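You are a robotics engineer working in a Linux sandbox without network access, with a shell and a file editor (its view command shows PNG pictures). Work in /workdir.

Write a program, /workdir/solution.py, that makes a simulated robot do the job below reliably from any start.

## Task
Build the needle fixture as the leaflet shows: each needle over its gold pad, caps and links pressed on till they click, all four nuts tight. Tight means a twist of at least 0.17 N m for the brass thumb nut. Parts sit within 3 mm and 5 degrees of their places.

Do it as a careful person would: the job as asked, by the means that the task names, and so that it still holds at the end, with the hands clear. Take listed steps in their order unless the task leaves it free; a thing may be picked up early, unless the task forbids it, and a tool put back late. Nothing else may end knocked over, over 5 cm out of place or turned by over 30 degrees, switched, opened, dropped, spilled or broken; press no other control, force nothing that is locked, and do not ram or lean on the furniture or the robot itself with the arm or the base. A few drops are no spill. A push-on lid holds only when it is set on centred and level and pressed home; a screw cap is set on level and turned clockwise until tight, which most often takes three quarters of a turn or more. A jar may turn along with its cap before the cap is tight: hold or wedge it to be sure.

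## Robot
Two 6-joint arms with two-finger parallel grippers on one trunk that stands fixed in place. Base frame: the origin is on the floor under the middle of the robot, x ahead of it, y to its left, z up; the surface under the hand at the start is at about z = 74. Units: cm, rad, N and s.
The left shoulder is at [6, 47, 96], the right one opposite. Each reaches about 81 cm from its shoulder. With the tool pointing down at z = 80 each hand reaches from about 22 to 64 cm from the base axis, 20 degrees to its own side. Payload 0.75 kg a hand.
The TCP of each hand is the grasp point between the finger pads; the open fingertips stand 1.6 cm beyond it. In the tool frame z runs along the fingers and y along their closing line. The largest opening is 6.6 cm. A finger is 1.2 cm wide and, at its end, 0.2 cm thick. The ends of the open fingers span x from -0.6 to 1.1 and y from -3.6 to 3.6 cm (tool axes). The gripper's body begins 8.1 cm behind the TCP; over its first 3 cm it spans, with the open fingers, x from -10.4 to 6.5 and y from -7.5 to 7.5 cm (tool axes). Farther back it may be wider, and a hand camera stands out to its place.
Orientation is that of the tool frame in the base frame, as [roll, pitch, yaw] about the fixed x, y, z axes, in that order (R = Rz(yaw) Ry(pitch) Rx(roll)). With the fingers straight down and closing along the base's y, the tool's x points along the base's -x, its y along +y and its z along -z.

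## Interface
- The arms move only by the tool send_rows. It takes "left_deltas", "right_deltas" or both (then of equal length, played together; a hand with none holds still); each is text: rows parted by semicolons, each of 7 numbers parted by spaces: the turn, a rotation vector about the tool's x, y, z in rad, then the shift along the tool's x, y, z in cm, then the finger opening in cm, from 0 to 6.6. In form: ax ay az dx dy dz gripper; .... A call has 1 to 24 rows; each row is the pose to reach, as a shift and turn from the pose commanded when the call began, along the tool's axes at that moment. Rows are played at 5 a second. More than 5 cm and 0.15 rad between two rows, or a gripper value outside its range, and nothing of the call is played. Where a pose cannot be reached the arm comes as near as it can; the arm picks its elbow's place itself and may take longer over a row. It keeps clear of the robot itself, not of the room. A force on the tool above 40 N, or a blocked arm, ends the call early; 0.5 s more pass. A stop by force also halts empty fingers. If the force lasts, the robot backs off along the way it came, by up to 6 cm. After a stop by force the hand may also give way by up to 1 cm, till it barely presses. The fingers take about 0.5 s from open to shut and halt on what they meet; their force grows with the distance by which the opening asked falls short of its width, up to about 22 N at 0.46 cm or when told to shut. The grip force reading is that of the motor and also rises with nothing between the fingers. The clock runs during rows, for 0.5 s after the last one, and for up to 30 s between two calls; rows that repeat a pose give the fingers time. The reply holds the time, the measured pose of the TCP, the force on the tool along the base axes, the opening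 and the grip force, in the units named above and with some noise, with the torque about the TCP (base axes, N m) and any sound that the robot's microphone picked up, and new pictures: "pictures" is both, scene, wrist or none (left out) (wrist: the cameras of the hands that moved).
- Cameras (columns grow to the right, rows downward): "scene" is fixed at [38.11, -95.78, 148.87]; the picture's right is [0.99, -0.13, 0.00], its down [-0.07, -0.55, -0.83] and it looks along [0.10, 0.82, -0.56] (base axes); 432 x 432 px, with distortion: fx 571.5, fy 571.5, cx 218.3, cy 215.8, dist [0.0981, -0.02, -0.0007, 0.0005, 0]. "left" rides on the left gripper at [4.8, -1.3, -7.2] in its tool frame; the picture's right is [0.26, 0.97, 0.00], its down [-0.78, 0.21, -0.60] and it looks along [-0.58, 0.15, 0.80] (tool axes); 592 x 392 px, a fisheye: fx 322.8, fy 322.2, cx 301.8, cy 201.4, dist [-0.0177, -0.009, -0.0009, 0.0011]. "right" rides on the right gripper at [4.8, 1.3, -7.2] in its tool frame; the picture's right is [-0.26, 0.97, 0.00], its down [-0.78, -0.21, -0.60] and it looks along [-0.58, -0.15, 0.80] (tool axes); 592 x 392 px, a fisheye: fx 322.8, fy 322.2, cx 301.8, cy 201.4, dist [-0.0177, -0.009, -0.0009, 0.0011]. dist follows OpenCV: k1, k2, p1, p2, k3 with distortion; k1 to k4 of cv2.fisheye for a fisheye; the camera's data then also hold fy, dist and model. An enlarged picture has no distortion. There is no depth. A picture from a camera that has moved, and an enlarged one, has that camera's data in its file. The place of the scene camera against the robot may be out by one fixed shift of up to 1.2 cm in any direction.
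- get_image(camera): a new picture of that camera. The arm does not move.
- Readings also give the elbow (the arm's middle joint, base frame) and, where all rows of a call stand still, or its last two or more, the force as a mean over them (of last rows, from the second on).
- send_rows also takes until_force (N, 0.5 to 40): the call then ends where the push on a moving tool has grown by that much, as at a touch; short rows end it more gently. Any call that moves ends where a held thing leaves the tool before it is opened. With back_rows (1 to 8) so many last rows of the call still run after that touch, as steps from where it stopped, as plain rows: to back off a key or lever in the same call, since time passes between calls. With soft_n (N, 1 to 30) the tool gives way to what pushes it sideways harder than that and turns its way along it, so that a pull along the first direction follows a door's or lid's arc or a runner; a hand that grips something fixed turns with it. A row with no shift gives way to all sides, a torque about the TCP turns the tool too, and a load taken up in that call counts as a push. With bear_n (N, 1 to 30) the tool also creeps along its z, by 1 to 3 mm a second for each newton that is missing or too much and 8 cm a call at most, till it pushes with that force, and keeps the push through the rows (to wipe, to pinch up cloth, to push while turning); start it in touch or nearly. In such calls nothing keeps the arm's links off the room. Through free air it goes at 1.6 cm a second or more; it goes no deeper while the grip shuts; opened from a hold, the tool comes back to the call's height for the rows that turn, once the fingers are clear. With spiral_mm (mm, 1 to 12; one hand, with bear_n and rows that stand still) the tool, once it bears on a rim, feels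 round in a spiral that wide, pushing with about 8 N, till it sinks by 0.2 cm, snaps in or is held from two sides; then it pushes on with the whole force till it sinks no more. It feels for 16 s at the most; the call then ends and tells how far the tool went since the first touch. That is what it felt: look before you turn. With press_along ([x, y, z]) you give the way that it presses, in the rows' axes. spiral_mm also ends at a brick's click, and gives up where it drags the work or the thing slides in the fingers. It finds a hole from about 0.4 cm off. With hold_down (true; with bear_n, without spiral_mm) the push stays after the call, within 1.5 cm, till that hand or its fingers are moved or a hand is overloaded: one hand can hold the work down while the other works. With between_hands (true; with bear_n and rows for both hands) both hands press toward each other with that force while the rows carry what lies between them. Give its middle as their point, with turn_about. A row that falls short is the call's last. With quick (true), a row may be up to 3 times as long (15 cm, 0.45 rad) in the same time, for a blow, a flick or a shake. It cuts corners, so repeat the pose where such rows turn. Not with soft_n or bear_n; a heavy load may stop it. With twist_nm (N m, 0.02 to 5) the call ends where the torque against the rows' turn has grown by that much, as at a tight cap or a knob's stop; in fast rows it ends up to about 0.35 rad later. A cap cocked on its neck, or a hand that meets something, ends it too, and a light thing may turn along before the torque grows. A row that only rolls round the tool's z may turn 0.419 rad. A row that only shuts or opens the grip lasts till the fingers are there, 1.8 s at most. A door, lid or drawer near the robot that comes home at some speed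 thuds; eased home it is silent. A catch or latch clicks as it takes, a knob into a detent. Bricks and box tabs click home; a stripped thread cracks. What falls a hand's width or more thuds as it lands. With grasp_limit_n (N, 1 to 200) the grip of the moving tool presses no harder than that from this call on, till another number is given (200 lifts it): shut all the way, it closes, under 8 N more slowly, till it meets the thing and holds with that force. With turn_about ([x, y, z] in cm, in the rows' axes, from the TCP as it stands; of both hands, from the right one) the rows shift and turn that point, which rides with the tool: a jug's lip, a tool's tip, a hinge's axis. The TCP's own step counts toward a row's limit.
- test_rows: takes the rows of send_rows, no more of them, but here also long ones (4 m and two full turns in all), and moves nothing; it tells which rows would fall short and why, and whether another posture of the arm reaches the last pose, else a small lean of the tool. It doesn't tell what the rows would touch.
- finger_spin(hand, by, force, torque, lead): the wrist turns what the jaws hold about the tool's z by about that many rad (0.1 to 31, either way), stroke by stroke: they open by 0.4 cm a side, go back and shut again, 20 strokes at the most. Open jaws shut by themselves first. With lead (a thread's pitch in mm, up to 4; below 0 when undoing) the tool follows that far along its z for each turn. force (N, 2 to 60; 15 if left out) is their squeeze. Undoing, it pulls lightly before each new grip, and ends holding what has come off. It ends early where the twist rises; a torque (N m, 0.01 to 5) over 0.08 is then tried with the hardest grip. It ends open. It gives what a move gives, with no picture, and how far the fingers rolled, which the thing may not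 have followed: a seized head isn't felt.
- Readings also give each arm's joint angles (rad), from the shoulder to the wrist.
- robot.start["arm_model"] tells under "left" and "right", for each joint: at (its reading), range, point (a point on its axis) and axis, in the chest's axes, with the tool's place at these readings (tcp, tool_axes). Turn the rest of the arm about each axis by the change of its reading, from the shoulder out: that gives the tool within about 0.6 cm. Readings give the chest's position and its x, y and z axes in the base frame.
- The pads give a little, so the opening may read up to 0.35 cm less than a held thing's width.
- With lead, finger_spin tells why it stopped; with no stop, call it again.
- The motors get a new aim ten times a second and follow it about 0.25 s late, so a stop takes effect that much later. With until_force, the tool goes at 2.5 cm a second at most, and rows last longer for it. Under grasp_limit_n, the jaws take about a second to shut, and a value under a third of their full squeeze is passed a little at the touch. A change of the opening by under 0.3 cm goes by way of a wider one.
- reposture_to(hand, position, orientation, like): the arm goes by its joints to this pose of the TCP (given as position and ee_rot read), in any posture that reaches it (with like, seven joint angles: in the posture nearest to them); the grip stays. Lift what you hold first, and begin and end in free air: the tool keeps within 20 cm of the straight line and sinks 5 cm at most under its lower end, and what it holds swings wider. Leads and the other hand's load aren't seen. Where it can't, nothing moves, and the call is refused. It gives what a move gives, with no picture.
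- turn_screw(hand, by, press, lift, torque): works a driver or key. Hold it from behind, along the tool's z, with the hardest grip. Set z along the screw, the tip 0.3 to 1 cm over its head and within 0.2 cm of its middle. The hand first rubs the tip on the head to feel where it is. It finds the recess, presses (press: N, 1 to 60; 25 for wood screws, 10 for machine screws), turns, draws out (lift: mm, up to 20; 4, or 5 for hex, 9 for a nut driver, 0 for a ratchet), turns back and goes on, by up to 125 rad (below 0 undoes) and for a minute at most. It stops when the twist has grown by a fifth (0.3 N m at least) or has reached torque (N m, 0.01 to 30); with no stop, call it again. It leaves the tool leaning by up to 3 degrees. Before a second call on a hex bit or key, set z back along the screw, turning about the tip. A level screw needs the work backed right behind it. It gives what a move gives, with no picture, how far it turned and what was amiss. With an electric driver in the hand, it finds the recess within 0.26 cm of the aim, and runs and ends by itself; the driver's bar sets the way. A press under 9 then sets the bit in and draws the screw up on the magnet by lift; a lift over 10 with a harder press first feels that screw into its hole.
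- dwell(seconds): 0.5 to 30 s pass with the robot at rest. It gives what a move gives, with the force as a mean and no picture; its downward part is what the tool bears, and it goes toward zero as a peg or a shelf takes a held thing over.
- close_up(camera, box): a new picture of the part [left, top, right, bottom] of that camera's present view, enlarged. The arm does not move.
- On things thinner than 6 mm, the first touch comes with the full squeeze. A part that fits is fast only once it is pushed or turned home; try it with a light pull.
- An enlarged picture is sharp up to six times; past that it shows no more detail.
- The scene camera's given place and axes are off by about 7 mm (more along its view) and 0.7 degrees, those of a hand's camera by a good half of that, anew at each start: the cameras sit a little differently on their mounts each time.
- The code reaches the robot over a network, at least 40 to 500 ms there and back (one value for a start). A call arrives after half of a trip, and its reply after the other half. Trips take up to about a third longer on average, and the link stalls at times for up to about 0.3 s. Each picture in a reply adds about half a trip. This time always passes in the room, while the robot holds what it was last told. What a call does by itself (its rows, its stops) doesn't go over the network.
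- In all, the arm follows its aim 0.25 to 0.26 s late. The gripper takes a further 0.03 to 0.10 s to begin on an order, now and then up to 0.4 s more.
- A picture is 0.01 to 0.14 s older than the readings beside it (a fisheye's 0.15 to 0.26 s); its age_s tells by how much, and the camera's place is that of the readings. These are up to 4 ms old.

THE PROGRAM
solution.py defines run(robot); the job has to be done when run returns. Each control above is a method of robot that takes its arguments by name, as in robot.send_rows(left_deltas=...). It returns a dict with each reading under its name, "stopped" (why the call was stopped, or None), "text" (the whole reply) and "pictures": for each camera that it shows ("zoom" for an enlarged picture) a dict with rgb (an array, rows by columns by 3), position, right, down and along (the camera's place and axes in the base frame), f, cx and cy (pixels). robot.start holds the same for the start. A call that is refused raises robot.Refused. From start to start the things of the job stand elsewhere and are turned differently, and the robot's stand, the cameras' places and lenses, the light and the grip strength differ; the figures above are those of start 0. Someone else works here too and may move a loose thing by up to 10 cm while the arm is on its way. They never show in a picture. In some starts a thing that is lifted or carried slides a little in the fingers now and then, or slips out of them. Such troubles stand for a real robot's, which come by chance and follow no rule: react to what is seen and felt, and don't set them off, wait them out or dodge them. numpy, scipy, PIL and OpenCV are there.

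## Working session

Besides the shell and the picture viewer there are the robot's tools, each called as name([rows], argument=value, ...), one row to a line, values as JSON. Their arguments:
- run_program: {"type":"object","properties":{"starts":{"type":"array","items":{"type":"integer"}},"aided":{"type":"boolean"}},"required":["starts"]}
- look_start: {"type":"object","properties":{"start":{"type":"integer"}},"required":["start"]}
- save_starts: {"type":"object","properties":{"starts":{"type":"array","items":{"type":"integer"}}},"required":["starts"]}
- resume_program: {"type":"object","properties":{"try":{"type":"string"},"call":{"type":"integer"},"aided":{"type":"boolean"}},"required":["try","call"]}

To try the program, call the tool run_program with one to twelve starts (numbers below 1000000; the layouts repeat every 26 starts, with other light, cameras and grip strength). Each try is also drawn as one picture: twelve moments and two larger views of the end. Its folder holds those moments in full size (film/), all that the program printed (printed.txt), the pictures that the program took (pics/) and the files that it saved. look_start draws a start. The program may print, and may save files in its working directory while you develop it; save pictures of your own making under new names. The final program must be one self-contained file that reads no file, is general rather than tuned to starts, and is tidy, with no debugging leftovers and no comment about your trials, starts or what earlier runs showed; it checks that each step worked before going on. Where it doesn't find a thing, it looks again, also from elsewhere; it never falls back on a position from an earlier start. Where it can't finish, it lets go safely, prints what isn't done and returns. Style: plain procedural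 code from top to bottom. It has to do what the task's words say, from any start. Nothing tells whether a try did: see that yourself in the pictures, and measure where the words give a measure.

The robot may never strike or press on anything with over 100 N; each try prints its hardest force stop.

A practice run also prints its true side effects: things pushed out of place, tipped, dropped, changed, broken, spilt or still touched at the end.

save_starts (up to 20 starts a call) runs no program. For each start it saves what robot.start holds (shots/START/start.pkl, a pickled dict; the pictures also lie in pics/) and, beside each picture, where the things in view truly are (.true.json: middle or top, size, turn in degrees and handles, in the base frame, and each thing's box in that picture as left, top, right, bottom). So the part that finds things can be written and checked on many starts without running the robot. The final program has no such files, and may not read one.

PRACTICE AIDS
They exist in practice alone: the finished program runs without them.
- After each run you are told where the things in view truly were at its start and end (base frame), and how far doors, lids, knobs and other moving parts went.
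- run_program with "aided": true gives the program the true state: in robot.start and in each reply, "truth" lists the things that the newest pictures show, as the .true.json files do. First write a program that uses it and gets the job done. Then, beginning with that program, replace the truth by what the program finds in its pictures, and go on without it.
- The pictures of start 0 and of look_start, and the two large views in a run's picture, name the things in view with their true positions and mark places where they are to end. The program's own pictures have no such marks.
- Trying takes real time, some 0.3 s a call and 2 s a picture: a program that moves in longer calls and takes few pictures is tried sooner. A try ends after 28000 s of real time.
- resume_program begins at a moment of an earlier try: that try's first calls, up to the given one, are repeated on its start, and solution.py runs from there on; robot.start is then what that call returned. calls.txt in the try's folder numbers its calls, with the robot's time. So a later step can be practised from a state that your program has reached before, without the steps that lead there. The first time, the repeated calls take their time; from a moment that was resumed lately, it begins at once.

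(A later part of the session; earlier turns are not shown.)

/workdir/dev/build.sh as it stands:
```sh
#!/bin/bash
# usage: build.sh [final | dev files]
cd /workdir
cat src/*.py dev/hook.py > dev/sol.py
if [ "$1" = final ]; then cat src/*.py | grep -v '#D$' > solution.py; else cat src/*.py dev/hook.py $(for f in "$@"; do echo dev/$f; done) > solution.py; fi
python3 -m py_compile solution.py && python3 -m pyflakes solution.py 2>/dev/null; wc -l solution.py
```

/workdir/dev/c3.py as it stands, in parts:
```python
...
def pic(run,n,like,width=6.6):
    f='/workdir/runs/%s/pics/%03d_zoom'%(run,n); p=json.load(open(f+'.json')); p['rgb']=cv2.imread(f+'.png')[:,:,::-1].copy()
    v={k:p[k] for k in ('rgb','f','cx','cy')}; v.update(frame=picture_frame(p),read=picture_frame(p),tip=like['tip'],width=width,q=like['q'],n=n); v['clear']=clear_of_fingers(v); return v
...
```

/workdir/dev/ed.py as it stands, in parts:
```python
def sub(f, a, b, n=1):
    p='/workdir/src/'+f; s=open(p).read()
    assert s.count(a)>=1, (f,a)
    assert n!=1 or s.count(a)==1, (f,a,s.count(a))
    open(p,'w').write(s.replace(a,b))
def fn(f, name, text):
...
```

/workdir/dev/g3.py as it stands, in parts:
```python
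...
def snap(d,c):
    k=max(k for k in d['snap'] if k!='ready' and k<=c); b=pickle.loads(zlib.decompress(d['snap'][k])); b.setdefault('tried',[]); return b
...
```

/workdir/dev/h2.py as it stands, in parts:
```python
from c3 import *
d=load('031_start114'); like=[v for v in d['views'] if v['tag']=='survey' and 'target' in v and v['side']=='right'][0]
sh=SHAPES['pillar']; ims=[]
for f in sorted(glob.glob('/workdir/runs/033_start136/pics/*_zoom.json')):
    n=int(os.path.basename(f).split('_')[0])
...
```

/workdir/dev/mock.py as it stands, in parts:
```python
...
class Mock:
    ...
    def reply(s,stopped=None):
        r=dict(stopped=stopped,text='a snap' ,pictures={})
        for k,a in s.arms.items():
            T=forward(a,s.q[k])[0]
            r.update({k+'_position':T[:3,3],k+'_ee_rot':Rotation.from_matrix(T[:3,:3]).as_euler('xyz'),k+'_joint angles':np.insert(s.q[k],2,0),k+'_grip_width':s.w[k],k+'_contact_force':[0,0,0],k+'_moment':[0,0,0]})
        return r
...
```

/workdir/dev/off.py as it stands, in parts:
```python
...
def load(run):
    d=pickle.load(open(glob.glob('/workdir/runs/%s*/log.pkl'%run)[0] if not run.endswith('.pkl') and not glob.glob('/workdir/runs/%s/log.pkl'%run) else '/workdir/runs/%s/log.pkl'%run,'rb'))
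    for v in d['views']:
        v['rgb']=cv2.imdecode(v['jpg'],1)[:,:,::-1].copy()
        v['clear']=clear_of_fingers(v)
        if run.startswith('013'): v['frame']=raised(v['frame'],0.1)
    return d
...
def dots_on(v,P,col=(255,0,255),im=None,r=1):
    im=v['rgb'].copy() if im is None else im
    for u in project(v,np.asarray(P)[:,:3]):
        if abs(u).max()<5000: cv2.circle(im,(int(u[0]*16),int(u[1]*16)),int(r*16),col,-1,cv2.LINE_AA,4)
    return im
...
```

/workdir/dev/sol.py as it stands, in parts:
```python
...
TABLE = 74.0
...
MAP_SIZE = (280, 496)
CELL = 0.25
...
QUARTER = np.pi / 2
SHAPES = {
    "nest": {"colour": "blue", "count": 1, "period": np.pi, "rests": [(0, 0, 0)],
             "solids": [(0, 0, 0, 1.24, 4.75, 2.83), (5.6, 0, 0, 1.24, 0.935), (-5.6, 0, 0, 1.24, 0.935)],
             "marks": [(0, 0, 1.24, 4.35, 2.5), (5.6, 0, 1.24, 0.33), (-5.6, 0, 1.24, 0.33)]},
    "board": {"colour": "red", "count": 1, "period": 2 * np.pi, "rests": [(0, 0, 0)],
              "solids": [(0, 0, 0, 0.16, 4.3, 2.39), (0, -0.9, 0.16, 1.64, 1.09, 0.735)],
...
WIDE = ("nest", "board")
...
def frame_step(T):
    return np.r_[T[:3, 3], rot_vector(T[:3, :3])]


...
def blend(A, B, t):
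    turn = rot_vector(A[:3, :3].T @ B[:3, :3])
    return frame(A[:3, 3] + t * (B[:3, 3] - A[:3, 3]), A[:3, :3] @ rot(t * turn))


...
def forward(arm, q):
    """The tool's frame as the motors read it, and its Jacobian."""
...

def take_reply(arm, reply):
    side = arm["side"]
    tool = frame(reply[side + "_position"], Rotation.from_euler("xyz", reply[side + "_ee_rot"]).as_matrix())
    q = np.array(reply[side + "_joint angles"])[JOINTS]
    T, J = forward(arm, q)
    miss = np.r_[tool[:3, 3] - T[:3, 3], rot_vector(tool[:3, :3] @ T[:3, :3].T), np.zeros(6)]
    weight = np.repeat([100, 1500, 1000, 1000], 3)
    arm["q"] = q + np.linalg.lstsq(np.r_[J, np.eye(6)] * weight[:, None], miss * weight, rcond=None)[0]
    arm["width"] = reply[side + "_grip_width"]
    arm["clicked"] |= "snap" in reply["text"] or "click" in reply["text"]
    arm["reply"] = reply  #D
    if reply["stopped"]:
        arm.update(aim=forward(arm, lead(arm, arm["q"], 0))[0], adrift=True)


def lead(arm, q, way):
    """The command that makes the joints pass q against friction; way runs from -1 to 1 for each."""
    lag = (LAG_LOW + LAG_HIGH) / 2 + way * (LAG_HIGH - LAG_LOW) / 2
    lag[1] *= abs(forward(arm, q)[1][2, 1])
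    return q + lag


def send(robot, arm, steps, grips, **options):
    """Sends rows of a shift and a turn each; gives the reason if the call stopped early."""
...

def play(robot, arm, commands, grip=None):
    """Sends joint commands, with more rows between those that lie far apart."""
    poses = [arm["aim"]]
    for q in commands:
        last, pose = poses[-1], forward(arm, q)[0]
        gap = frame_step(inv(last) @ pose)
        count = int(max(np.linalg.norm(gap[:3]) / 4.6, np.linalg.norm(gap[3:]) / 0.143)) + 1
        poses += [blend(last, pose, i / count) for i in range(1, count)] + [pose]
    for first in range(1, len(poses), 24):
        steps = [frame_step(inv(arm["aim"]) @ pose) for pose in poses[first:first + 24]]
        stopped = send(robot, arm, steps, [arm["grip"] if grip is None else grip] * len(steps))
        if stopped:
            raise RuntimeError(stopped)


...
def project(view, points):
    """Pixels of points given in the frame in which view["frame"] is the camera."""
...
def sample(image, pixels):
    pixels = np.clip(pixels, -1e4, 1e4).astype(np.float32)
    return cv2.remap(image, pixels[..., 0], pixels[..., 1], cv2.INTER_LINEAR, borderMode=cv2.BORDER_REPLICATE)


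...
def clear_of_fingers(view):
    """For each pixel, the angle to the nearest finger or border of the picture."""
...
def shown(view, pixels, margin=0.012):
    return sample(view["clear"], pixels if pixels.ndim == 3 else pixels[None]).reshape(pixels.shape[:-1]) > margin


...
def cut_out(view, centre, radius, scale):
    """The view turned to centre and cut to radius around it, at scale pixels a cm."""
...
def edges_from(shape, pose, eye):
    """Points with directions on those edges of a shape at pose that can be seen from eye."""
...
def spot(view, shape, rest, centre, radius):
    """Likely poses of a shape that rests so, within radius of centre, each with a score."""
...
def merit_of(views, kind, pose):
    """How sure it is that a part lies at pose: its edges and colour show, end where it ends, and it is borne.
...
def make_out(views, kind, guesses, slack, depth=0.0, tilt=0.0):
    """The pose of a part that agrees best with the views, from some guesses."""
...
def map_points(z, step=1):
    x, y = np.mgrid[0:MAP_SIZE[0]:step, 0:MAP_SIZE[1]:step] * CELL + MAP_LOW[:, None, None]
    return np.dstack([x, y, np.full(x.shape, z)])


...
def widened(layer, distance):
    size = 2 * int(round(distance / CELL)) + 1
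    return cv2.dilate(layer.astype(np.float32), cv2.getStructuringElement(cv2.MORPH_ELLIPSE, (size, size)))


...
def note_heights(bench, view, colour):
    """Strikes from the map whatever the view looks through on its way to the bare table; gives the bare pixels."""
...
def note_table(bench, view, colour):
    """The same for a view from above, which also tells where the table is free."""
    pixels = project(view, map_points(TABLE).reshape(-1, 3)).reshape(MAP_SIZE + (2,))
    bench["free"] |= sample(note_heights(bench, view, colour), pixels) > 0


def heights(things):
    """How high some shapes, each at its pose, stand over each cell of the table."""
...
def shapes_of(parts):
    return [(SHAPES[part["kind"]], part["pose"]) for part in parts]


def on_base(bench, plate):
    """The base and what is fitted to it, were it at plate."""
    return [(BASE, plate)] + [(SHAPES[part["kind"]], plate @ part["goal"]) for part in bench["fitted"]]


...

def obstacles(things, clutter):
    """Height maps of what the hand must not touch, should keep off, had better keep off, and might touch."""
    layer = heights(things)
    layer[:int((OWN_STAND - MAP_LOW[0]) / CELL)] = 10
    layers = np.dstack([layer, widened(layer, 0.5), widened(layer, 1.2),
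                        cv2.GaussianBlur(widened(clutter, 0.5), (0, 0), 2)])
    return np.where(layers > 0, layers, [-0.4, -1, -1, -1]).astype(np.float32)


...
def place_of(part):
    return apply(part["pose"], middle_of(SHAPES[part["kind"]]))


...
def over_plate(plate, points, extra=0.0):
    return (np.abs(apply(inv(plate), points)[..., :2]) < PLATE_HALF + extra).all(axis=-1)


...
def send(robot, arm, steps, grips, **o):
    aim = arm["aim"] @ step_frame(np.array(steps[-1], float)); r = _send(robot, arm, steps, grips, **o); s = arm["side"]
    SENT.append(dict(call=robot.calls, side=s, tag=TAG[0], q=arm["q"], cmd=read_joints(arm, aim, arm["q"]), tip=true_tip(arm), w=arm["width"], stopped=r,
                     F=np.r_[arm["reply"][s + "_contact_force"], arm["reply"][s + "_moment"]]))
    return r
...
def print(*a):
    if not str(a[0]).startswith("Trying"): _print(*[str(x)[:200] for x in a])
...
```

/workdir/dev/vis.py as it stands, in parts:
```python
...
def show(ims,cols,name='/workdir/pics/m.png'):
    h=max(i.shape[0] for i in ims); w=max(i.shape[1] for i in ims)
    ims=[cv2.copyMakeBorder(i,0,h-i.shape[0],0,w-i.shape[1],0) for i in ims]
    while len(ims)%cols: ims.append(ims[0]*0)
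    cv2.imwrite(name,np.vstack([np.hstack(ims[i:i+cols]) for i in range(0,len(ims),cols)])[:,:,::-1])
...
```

View /workdir/pics/a.png

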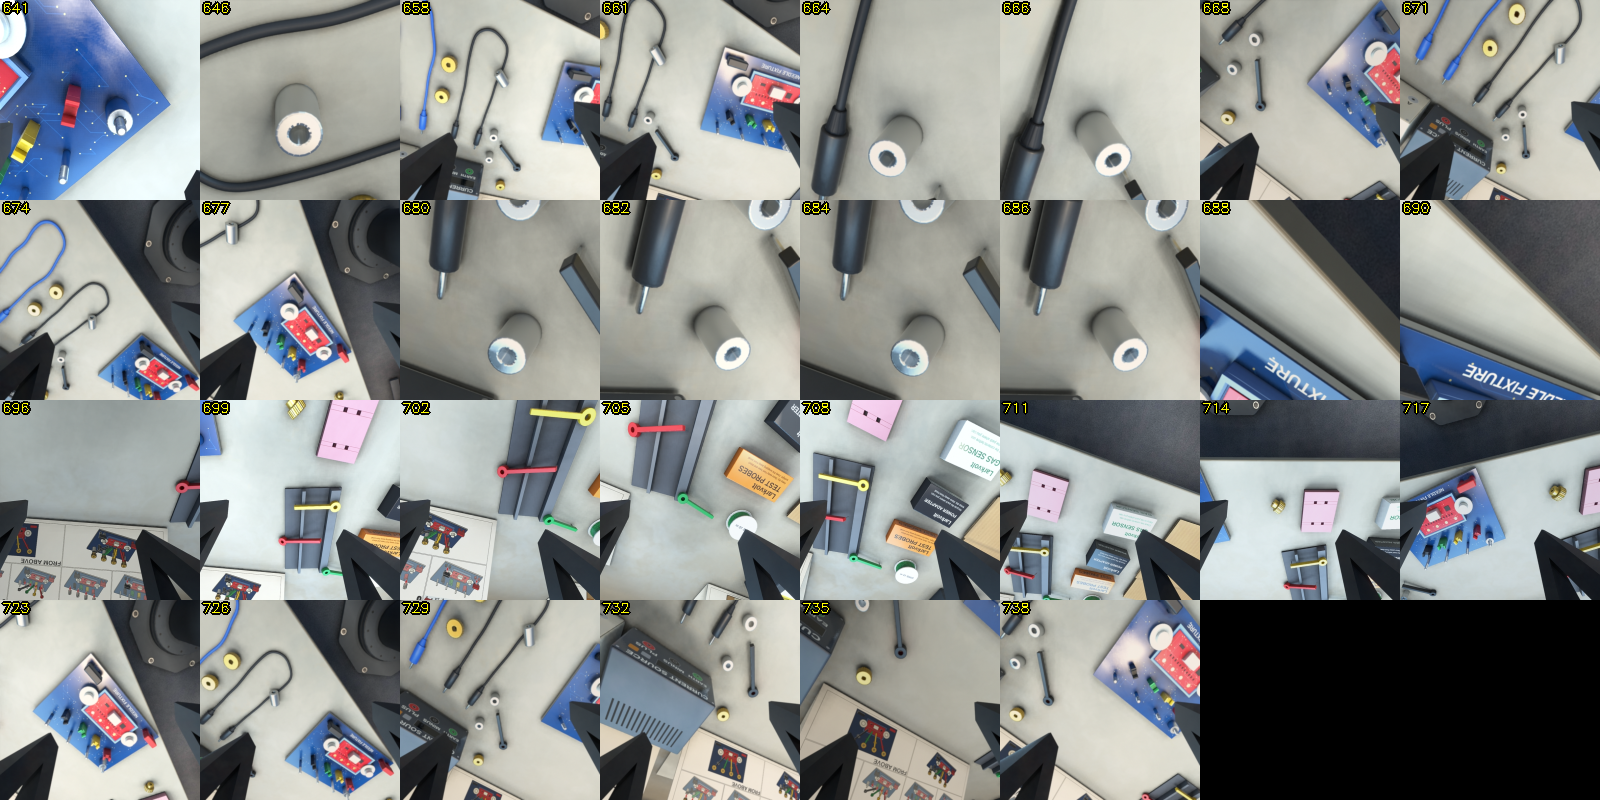

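```bash
cd /workdir/dev; grep -n "def resting" -A12 sol.py; cat > h3.py <<'E'
from c3 import *
d=load('031_start114'); like=[v for v in d['views'] if v['tag']=='survey' and 'target' in v and v['side']=='right'][0]
sh=SHAPES['pillar']; ims=[]
for n,u in ((658,(.51,.385)),(661,(.29,.275)),(671,(.8,.275)),(674,(.46,.61)),(677,(.165,.17)),(723,(.11,.07)),(726,(.375,.46)),(729,(.645,.16))):
    v=pic('033_start136',n,like); h,w=v['rgb'].shape[:2]
    ray=v['frame'][:3,:3]@[(u[0]*w-v['cx'])/v['f'],(u[1]*h-v['cy'])/v['f'],1]; c=v['frame'][:3,3]+ray*(75-v['frame'][2,3])/ray[2]
    out=[]
    for r in ((0,QUARTER,0),(0,1.35,0),(0,1.2,0),(0,1.0,0)):
        sp=sorted(spot(v,sh,r,c,1.2),key=lambda s:-s[0])[:1]
        for s,p in sp:
            pose=make_out([v],'pillar',[p],0.3,0.05,0.005); out.append((round(float(s),2),round(float(merit_of([v],'pillar',pose)),2)))
            if r[1] in (QUARTER,1.2):
                k=cut_out(v,c,3,30); k['rgb']=k['rgb'].clip(0,255).astype(np.uint8); ims.append(dots_on(k,edges_from(sh,pose,k['frame'][:3,3]),r=0.6)[:180,:180])
    print(n,out)
show(ims,8)
E
python3 h3.py; grep -n "def show" -A8 vis.py; sed -n 1,149p ../src/50_shapes.py
```

```text
1047:def resting(shape, rest):
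1048-    """The shape's pose as it lies on or over the table, its middle over the origin."""
1049-    T = frame(R=rot([0, rest[1], 0]) @ rot([rest[0], 0, 0]))
1050-    middle = apply(T, middle_of(shape))
1051-    return shifted(T, [-middle[0], -middle[1], TABLE + rest[2] - apply(T, body_of(shape))[:, 2].min()])
1052-
1053-
1054-# ---------------------------------------------------------------- a shape's place in pictures
1055-
1056-def likeness(image, colour):
1057-    """From 1 where the picture has that colour to 0 where it clearly has not.
1058-
1059-    Black is judged against what is round it, and any colour may be paler where the picture is overexposed.
658 [(0.53, 0.39), (0.39, 0.17), (0.41, 0.36), (0.46, 0.3)]
661 [(0.57, 0.26), (0.45, 0.24), (0.43, 0.43), (0.44, 0.28)]
671 [(0.61, 0.37), (0.42, 0.24), (0.44, 0.23), (0.44, 0.26)]
674 [(0.51, 0.17), (0.43, 0.25), (0.47, 0.27), (0.47, 0.29)]
677 [(0.61, 0.18), (0.45, 0.08), (0.47, 0.49), (0.46, 0.38)]
723 [(0.59, 0.39), (0.43, 0.29), (0.42, 0.57), (0.39, 0.24)]
726 [(0.53, 0.24), (0.42, 0.52), (0.45, 0.41), (0.46, 0.33)]
729 [(0.62, 0.33), (0.44, 0.29), (0.41, 0.21), (0.43, 0.25)]
38:def show(ims,cols,name='/workdir/pics/m.png'):
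39-    h=max(i.shape[0] for i in ims); w=max(i.shape[1] for i in ims)
40-    ims=[cv2.copyMakeBorder(i,0,h-i.shape[0],0,w-i.shape[1],0) for i in ims]
41-    while len(ims)%cols: ims.append(ims[0]*0)
42-    cv2.imwrite(name,np.vstack([np.hstack(ims[i:i+cols]) for i in range(0,len(ims),cols)])[:,:,::-1])
43-def find_dots(pic,c,C,s=30):
44-    """camera given in the plate frame; returns plate xy and pixel of bright dots"""
45-    o=ortho(pic,c,C,-8.5,8.5,-11,11,0,s).astype(np.float32)
46-    g=o[:,:,0]*0.6+o[:,:,1]*0.4


# ---------------------------------------------------------------- shapes

def circle(x, y, z, radius):
    angle = np.linspace(0, 2 * np.pi, int(np.clip(radius * 40, 4, 48)), endpoint=False)
    return np.c_[x + radius * np.cos(angle), y + radius * np.sin(angle), z + 0 * angle,
                 -np.sin(angle), np.cos(angle), 0 * angle]


def rectangle(x, y, z, half_x, half_y):
    corners = [(x + i * half_x, y + j * half_y, z) for i, j in ((1, 1), (-1, 1), (-1, -1), (1, -1), (1, 1))]
    return np.concatenate([line(a, b, 0.25, 0.1) for a, b in zip(corners, corners[1:])])


@cache
def outline(mark):
    return circle(*mark) if len(mark) == 4 else rectangle(*mark)


def solid_edges(solid, eye):
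    x, y, bottom, top, *size = solid
    if len(size) == 1:
        toward = np.arctan2(eye[1] - y, eye[0] - x)
        spread = np.arccos(min(1.0, size[0] / (np.hypot(eye[0] - x, eye[1] - y) + 1e-9)))
        posts = [(x + size[0] * np.cos(a), y + size[0] * np.sin(a)) for a in (toward + spread, toward - spread)]
    else:
        posts = [(x + i * size[0], y + j * size[1]) for i in (-1, 1) for j in (-1, 1)]
    side_on = np.hypot(eye[0] - x, eye[1] - y) / np.linalg.norm(eye - [x, y, top])
    edges = [line((*post, bottom), (*post, top), 0.15 / side_on, 0.1)
             for post in posts if (top - bottom) * side_on > 0.3]
    return np.concatenate(edges + [outline((x, y, z, *size)) for z in (top, bottom)])


def hidden(points, eye, solids, grow=-0.02):
    """Which points lie behind or in one of the solids, seen from eye."""
    way = eye - points
    way[np.abs(way) < 1e-9] = 1e-9
    out = np.zeros(len(points), bool)
    for x, y, bottom, top, *size in solids:
        at = points - [x, y, (bottom + top) / 2]
        half = np.array([size[0], size[-1], (top - bottom) / 2]) + grow
        ends = np.array([(-half - at) / way, (half - at) / way])
        enter, leave = ends.min(axis=0).max(axis=1), ends.max(axis=0).min(axis=1)
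        if len(size) == 1:
            a, b = (way[:, :2] ** 2).sum(axis=1), (way[:, :2] * at[:, :2]).sum(axis=1)
            root = np.sqrt(np.maximum(b * b - a * ((at[:, :2] ** 2).sum(axis=1) - half[0] ** 2), 0))
            enter, leave = np.maximum(enter, (-b - root) / a), np.minimum(leave, (-b + root) / a)
        out |= np.maximum(enter, 0) < leave
    return out


def edges_from(shape, pose, eye):
    """Points with directions on those edges of a shape at pose that can be seen from eye."""
    eye = apply(inv(pose), eye)
    edges = np.concatenate([solid_edges(solid, eye) for solid in shape["solids"]]
                           + [outline(mark) for mark in shape["marks"]])
    edges = edges[~hidden(edges[:, :3], eye, shape["solids"])]
    return np.c_[apply(pose, edges[:, :3]), edges[:, 3:] @ pose[:3, :3].T]


@cache
def filling(solid, share, spacing):
    """Points that fill the inner share of a solid."""
    x, y, bottom, top, *size = solid
    half = np.array([size[0], size[-1], (top - bottom) / 2]) * share
    points = np.stack(np.meshgrid(*[np.linspace(-h, h, int(2 * h / spacing) + 2) for h in half]), axis=3).reshape(-1, 3)
    if len(size) == 1:
        points[:, :2] *= np.minimum(1, half[0] / (np.linalg.norm(points[:, :2], axis=1, keepdims=True) + 1e-9))
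    return points + [x, y, (bottom + top) / 2]


def body_of(shape, spacing=0.4):
    return np.concatenate([filling(solid, 1.0, spacing) for solid in shape["solids"]])


def core_of(shape):
    """Points that show in the shape's own colour from any side."""
    bulky = [solid for solid in shape["solids"] if solid[-1] > 0.25]
    return np.concatenate([filling(solid, 0.7, 1.0) for solid in bulky])


def middle_of(shape):
    body = body_of(shape, 20.0)
    return (body.min(axis=0) + body.max(axis=0)) / 2


def radius_of(shape):
    return np.linalg.norm(body_of(shape) - middle_of(shape), axis=1).max()


def lengthwise(pose, edges):
    return edges[np.abs(edges[:, 3:] @ pose[:3, 0]) > 0.999]


def run_on(shape, pose, edges):
    """The shape's lengthwise edges drawn on past its ends, where none should show."""
    axis, ends = pose[:3, 0], body_of(shape)[:, 0]
    moved = np.concatenate([lengthwise(pose, edges) + np.r_[way * 0.4 * np.ptp(ends) * axis, 0, 0, 0]
                            for way in (-1, 1)])
    along = (moved[:, :3] - pose[:3, 3]) @ axis
    return moved[((along < ends.min() - 0.3) | (along > ends.max() + 0.3)) & (shape["period"] > 0)]


def resting(shape, rest):
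    """The shape's pose as it lies on or over the table, its middle over the origin."""
    T = frame(R=rot([0, rest[1], 0]) @ rot([rest[0], 0, 0]))
    middle = apply(T, middle_of(shape))
    return shifted(T, [-middle[0], -middle[1], TABLE + rest[2] - apply(T, body_of(shape))[:, 2].min()])


# ---------------------------------------------------------------- a shape's place in pictures

def likeness(image, colour):
    """From 1 where the picture has that colour to 0 where it clearly has not.

    Black is judged against what is round it, and any colour may be paler where the picture is overexposed.
    """
    red, green, blue = np.log(image.astype(np.float32) + 10).transpose(2, 0, 1)
    bright = np.maximum(np.maximum(red, green), blue)
    if colour == "black":
        bright -= max(0.0, np.percentile(bright, 70) - 5.0)
    values, paler = (red - green, blue - green, bright), np.interp(bright, [5.4, 5.53], [1.0, 0.4])
    off = sum(np.abs(np.clip(value, np.minimum(low, low * paler), np.maximum(high, high * paler)) - value)
              for value, (low, high) in zip(values, COLOURS[colour]))
    return np.clip(1 - off / 0.12, 0, 1)


def edge_field(image):
    """Each pixel's edge as a vector at twice its angle, of a length that saturates at 1."""
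    level = np.sqrt(cv2.GaussianBlur(image.astype(np.float32), (0, 0), 0.6) + 20)
    du, dv = cv2.Sobel(level, -1, 1, 0), cv2.Sobel(level, -1, 0, 1)
    field = np.dstack([(du * du - dv * dv).sum(axis=2), 2 * (du * dv).sum(axis=2)])
    strength = np.linalg.norm(field, axis=2, keepdims=True)
    return field / (strength + (1.0 + 2.0 * np.sqrt(np.percentile(strength, 30))) ** 2)


def doubled(directions):
    """What edge_field shows along lines that run in these directions."""
    angle = 2 * np.arctan2(directions[:, 1], directions[:, 0])
    return -np.c_[np.cos(angle), np.sin(angle)]


def balanced(expected):
    """Weights that add up to 1 and keep edges of one direction from outvoting the rest."""
    weights = np.exp(6 * (expected @ expected.T - 1)).sum(axis=1) ** -0.7
    return weights / weights.sum()
```

View /workdir/pics/m.png

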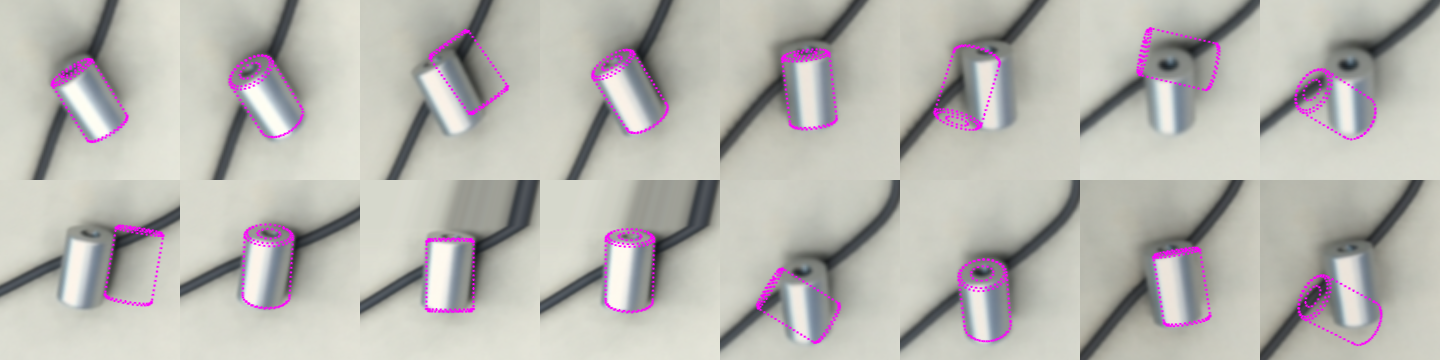

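```bash
cd /workdir; for r in runs/03[01]* runs/02[6-9]*; do n=$(grep -c "left the tool" $r/notes.txt 2>/dev/null); [ "${n:-0}" != 0 ] && { echo $r $n; grep -A1 "TROUBLE.*left the tool" $r/notes.txt | grep search | tr '\n' ';'; echo; }; done
```

```text
runs/030_start21 6

runs/030_start22 3
 177  866 search cap 2; 195  966 search cap 2; 381 1739 search black link 2;
runs/030_start24 1

runs/030_start25 4
 351 1623 search black link 2; 427 1857 search pillar 2; 513 2077 search pillar 2; 839 3102 search yellow arm 2;
runs/030_start79 4
 174 1060 search black arm 2; 307 1699 search cap 2; 324 1753 search cap 2; 472 2332 search cap 2;
runs/030_start80 6
 391 1755 search black link 2; 612 2361 search red arm 2; 781 2856 search green arm 2; 807 2933 search green arm 2;1084 4019 search nut 2;
runs/030_start83 5
 119  669 search nest 2; 142  738 search nest 2; 226  975 search board 2; 301 1387 search pillar 2; 340 1574 search pillar 2;
runs/030_start87 7
 183 1002 search nut 2; 211 1176 search nut 2; 242 1351 search nut 2; 317 1728 search nut 2; 334 1786 search nut 2; 387 1960 search cap 2;
runs/030_start88 4
 348 1701 search pillar 2; 473 2046 search red arm 2; 607 2444 search green arm 2; 827 3287 search nut 2;
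runs/030_start96 4
 200 1083 search cap 2; 240 1376 search pillar 2; 606 2399 search yellow arm 2; 719 2758 search green arm 2;
runs/031_start104 1

runs/031_start110 1
 909 3697 search nut 2;
runs/031_start112 1
 262 1350 search pillar 2;
runs/031_start116 4
 123  656 search nest 2; 376 1589 search pillar 2; 476 1891 search pillar 2; 614 2273 search yellow arm 2;
runs/031_start118 1
 649 2219 search black arm 2;
runs/026_start29 5
 229 1108 search nut 2; 336 1595 search cap 2; 630 2431 search green arm 2; 688 2601 search black arm 2; 877 3393 search nut 2;
runs/026_start38 3
 145  694 search nest 2; 196  887 search board 2; 364 1632 search red link 2;
runs/026_start41 4
 244 1274 search pillar 2; 528 2308 search pillar 2; 646 2673 search yellow arm 2; 710 2876 search yellow arm 2;
runs/026_start42 6
 153  716 search nest 2; 198  895 search board 2; 367 1619 search red link 2; 624 2364 search red link 2; 889 3075 search red link 2;
runs/026_start44 4
 217 1006 search nut 2; 265 1275 search pillar 2; 451 1924 search black link 2;
runs/026_start54 5
 218 1015 search nut 2; 632 2445 search pillar 2; 676 2557 search red arm 2; 722 2671 search yellow arm 2; 785 2836 search green arm 2;
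runs/026_start58 4
 121  555 search nest 2; 135  607 search nest 2; 183  785 search board 2; 229  951 search board 2;
runs/026_start60 3
 115  626 search yellow arm 2; 163  830 search nest 2; 211 1005 search nest 2;
runs/026_start65 4
 193  873 search black link 2; 271 1217 search cap 2; 368 1702 search pillar 2; 401 1848 search pillar 2;
runs/026_start71 5
 230 1198 search nut 2; 260 1348 search nut 2; 277 1423 search nut 2; 477 2094 search pillar 2; 711 2771 search nut 2;
```

```bash
cd /workdir/dev; cat ed.py; cat > e57.py <<'E'
from ed import *
# commanded pose after a row that falls short
sub('20_arm','''    if reply["stopped"]:
        arm.update(aim=forward(arm, lead(arm, arm["q"], 0))[0], adrift=True)''',
'''    if reply["stopped"] or "out of reach" in reply["text"]:
        arm["adrift"], reached = True, forward(arm, lead(arm, arm["q"], 0))[0]
        gap = frame_step(inv(reached) @ arm["aim"])
        if reply["stopped"] or np.linalg.norm(gap[:3]) > 0.7 or np.linalg.norm(gap[3:]) > 0.025:
            arm["aim"] = reached''')
sub('20_arm','''def take_reply(arm, reply):
''','''def take_reply(arm, reply):
    """Notes the readings; after a stop or a last row out of reach, the command is where the arm has got to."""
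''')
fn('20_arm','play','''def play(robot, arm, commands, grip=None):
    """Sends joint commands, with more rows between those that lie far apart."""
    poses = [forward(arm, q)[0] for q in commands]
    while poses:
        steps, last = [], arm["aim"]
        while poses and len(steps) < 24:
            gap = frame_step(inv(last) @ poses[0])
            count = int(max(np.linalg.norm(gap[:3]) / 4.6, np.linalg.norm(gap[3:]) / 0.143)) + 1
            last = blend(last, poses[0], 1 / count) if count > 1 else poses.pop(0)
            steps.append(frame_step(inv(arm["aim"]) @ last))
        stopped = send(robot, arm, steps, [arm["grip"] if grip is None else grip] * len(steps))
        if stopped:
            raise RuntimeError(stopped)
''')
# things that are new on the table
sub('55_map','''    bench["free"] |= sample(note_heights(bench, view, colour), pixels) > 0''',
'''    view["bare"] = note_heights(bench, view, colour)
    bench["free"] |= sample(view["bare"], pixels) > 0''')
sub('55_map','''def obstacles(things, clutter):''','''def newcomers(bench, views):
    """The middles of unknown things that the views show where the table was bare, the bulkiest first."""
    points, seen, covered = map_points(TABLE + 0.8), 0, 0
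    for view in views:
        pixels = project(view, points.reshape(-1, 3)).reshape(MAP_SIZE + (2,))
        seen = seen + shown(view, pixels, 0.05)
        covered = covered + (shown(view, pixels, 0.05) & (sample(view["bare"], pixels) == 0))
    known = widened(~bench["free"] | (heights(on_base(bench, bench["plate"]) + shapes_of(bench["parts"])) > 0), 1.2)
    depth = cv2.distanceTransform(((covered > 0.7 * seen) & (seen > 1) & (known == 0)).astype(np.uint8), cv2.DIST_L2, 5)
    count, labels = cv2.connectedComponents((depth > 0.8 / CELL).astype(np.uint8))
    blobs = sorted((labels == label for label in range(1, count)), key=lambda blob: -depth[blob].max())
    return [points[blob].mean(axis=0) for blob in blobs]


def obstacles(things, clutter):''')
E
python3 e57.py; ./build.sh; cat > h4.py <<'E'
from g3 import *
import re
for f in sorted(glob.glob('/workdir/runs/03[01]*/notes.txt'))[int(sys.argv[1])::2]:
    L=open(f).read().split('\n'); run=f.split('/')[3]
    ev=[(int(L[i+1].split()[0]),' '.join(L[i+1].split()[3:-1])) for i,l in enumerate(L[:-1]) if 'TROUBLE' in l and 'left the tool' in l and ' search ' in L[i+1]]
    ev=[e for e in ev if 'arm' not in e[1] and e[1] not in WIDE]
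    if not ev: continue
    d=pickle.load(open(f.replace('notes.txt','log.pkl'),'rb'))
    for c,kind in ev:
        b=snap(d,c); ks=sorted(k for k in d['snap'] if k!='ready' and k>c)
        if not ks: continue
        a=snap(d,ks[0]); new=[place_of(p) for p in a['parts'] if p['kind']==kind and not any(np.allclose(p['pose'],o['pose']) for o in b['parts'])]
        vs=[v for v in d['views'] if c<v['call']<=ks[0] and 'target' in v]
        for grp in (vs[:2],vs[2:6],vs[6:20]):
            if not grp: continue
            for v in grp:
                v['rgb']=cv2.imdecode(v['jpg'],1)[:,:,::-1].copy(); v['clear']=clear_of_fingers(v)
                note_table(b,v,[x for x in b['arms'] if x['side']==v['side']][0]['table'])
            n=newcomers(b,grp)
            print(run,c,kind,len(grp),[x[:2].round(0) for x in new],'plate' if new and over_plate(b['plate'],new[0],1.5) else '',[(x[:2].round(0).tolist(),round(float(np.linalg.norm((x-new[0])[:2])),1) if new else None) for x in n])
E
(python3 h4.py 0 > /tmp/h0 2>&1 & python3 h4.py 1 > /tmp/h1 2>&1; wait); cat /tmp/h0 /tmp/h1
```

```text
def sub(f, a, b, n=1):
    p='/workdir/src/'+f; s=open(p).read()
    assert s.count(a)>=1, (f,a)
    assert n!=1 or s.count(a)==1, (f,a,s.count(a))
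    open(p,'w').write(s.replace(a,b))
def fn(f, name, text):
    import re
    p='/workdir/src/'+f; s=open(p).read()
    m=re.search(r'^(@cache\n)?def %s\(.*?(?=\n\n\n|\Z)' % name, s, re.S|re.M)
    assert m, name
    new=text.strip('\n')
    end=m.end()
    if not new: s=s[:m.start()].rstrip('\n')+('\n\n\n' if not s[:m.start()].rstrip('\n').split('\n')[-1].startswith('# --') else '\n\n')+s[end:].lstrip('\n')
    else: s=s[:m.start()]+new+s[end:]
    open(p,'w').write(s.rstrip('\n')+'\n')
2712 solution.py
Traceback (most recent call last):
  File "/workdir/dev/h4.py", line 19, in <module>
    n=newcomers(b,grp)
      ^^^^^^^^^
NameError: name 'newcomers' is not defined
Traceback (most recent call last):
  File "/workdir/dev/h4.py", line 19, in <module>
    n=newcomers(b,grp)
      ^^^^^^^^^
NameError: name 'newcomers' is not defined
Traceback (most recent call last):
  File "/workdir/dev/e57.py", line 3, in <module>
    sub('20_arm','''    if reply["stopped"]:
    ~~~^^^^^^^^^^^^^^^^^^^^^^^^^^^^^^^^^^^^^
            arm.update(aim=forward(arm, lead(arm, arm["q"], 0))[0], adrift=True)''',
            ^^^^^^^^^^^^^^^^^^^^^^^^^^^^^^^^^^^^^^^^^^^^^^^^^^^^^^^^^^^^^^^^^^^^^^^^
    ...<3 lines>...
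            if reply["stopped"] or np.linalg.norm(gap[:3]) > 0.7 or np.linalg.norm(gap[3:]) > 0.025:
            ^^^^^^^^^^^^^^^^^^^^^^^^^^^^^^^^^^^^^^^^^^^^^^^^^^^^^^^^^^^^^^^^^^^^^^^^^^^^^^^^^^^^^^^^
                arm["aim"] = reached''')
                ^^^^^^^^^^^^^^^^^^^^^^^^
  File "/workdir/dev/ed.py", line 2, in sub
    p='/workdir/src/'+f; s=open(p).read()
                           ~~~~^^^
FileNotFoundError: [Errno 2] No such file or directory: '/workdir/src/20_arm'
```

```bash
cd /workdir/dev; sed -i "s|p='/workdir/src/'+f;|p='/workdir/src/'+f+('' if f.endswith('.py') else '.py');|" ed.py; python3 e57.py; ./build.sh; (python3 h4.py 0 > /tmp/h0 2>&1 & python3 h4.py 1 > /tmp/h1 2>&1; wait); cat /tmp/h0 /tmp/h1 | cut -c1-220
```

```text
2731 solution.py
030_start22 177 cap 2 [array([ 33., -16.])]  []
030_start22 195 cap 2 [array([ 32., -18.])]  []
030_start22 381 black link 2 []  []
030_start22 381 black link 4 []  [([27.0, 4.0], None)]
030_start22 381 black link 14 []  [([79.0, 5.0], None), ([72.0, -11.0], None), ([85.0, 22.0], None), ([82.0, -15.0], None)]
030_start79 307 cap 2 [array([ 46., -12.])]  []
030_start79 324 cap 2 [array([ 47., -11.])]  []
030_start79 472 cap 2 []  []
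030_start79 472 cap 4 []  [([39.0, 42.0], None)]
030_start79 472 cap 14 []  [([80.0, 5.0], None), ([86.0, -10.0], None), ([75.0, 24.0], None), ([80.0, 27.0], None)]
030_start83 301 pillar 2 [array([ 39., -23.])]  [([38.0, -24.0], 0.4)]
030_start83 340 pillar 2 [array([ 32., -30.])]  [([32.0, -30.0], 0.5)]
030_start88 348 pillar 2 [array([ 49., -30.])]  [([73.0, -20.0], 25.8), ([49.0, -30.0], 0.2)]
030_start88 827 nut 2 [array([ 44., -40.])]  [([44.0, -41.0], 0.1)]
031_start112 262 pillar 2 [array([ 57., -13.])] plate []
031_start112 262 pillar 4 [array([ 57., -13.])] plate []
031_start116 376 pillar 2 [array([ 43., -35.])]  [([44.0, -35.0], 0.5)]
031_start116 476 pillar 2 [array([ 49., -39.])]  [([49.0, -39.0], 0.4)]
030_start25 351 black link 2 [array([34., 24.])]  [([34.0, 24.0], 0.7)]
030_start25 427 pillar 2 [array([ 34., -20.])]  [([34.0, -20.0], 0.5)]
030_start25 513 pillar 2 [array([ 60., -16.])]  [([80.0, -12.0], 20.2), ([60.0, -17.0], 0.3), ([80.0, 3.0], 27.7)]
030_start80 391 black link 2 [array([ 54., -26.])]  [([54.0, -27.0], 0.2), ([76.0, -13.0], 26.1)]
030_start80 1084 nut 2 [array([ 70., -24.])]  [([70.0, -24.0], 0.0)]
030_start80 1084 nut 4 [array([ 70., -24.])]  [([70.0, -24.0], 0.1), ([76.0, -13.0], 12.5)]
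030_start87 183 nut 2 [array([ 36., -12.])]  [([36.0, -12.0], 0.1)]
030_start87 211 nut 2 [array([ 39., -16.])]  [([39.0, -17.0], 0.2)]
030_start87 242 nut 2 [array([ 40., -15.])]  [([39.0, -15.0], 0.3)]
030_start87 317 nut 2 [array([32.,  7.])]  [([32.0, 7.0], 0.1)]
030_start87 334 nut 2 [array([32.,  7.])]  [([32.0, 7.0], 0.1)]
030_start87 387 cap 2 [array([32., 11.])]  [([32.0, 11.0], 0.5)]
030_start96 200 cap 2 [array([ 40., -17.])]  [([39.0, -17.0], 0.3)]
030_start96 240 pillar 2 [array([ 54., -19.])]  [([73.0, 0.0], 27.0), ([50.0, -19.0], 3.7), ([54.0, -19.0], 0.1), ([75.0, -17.0], 21.1)]
031_start110 909 nut 2 []  [([82.0, -0.0], None)]
```

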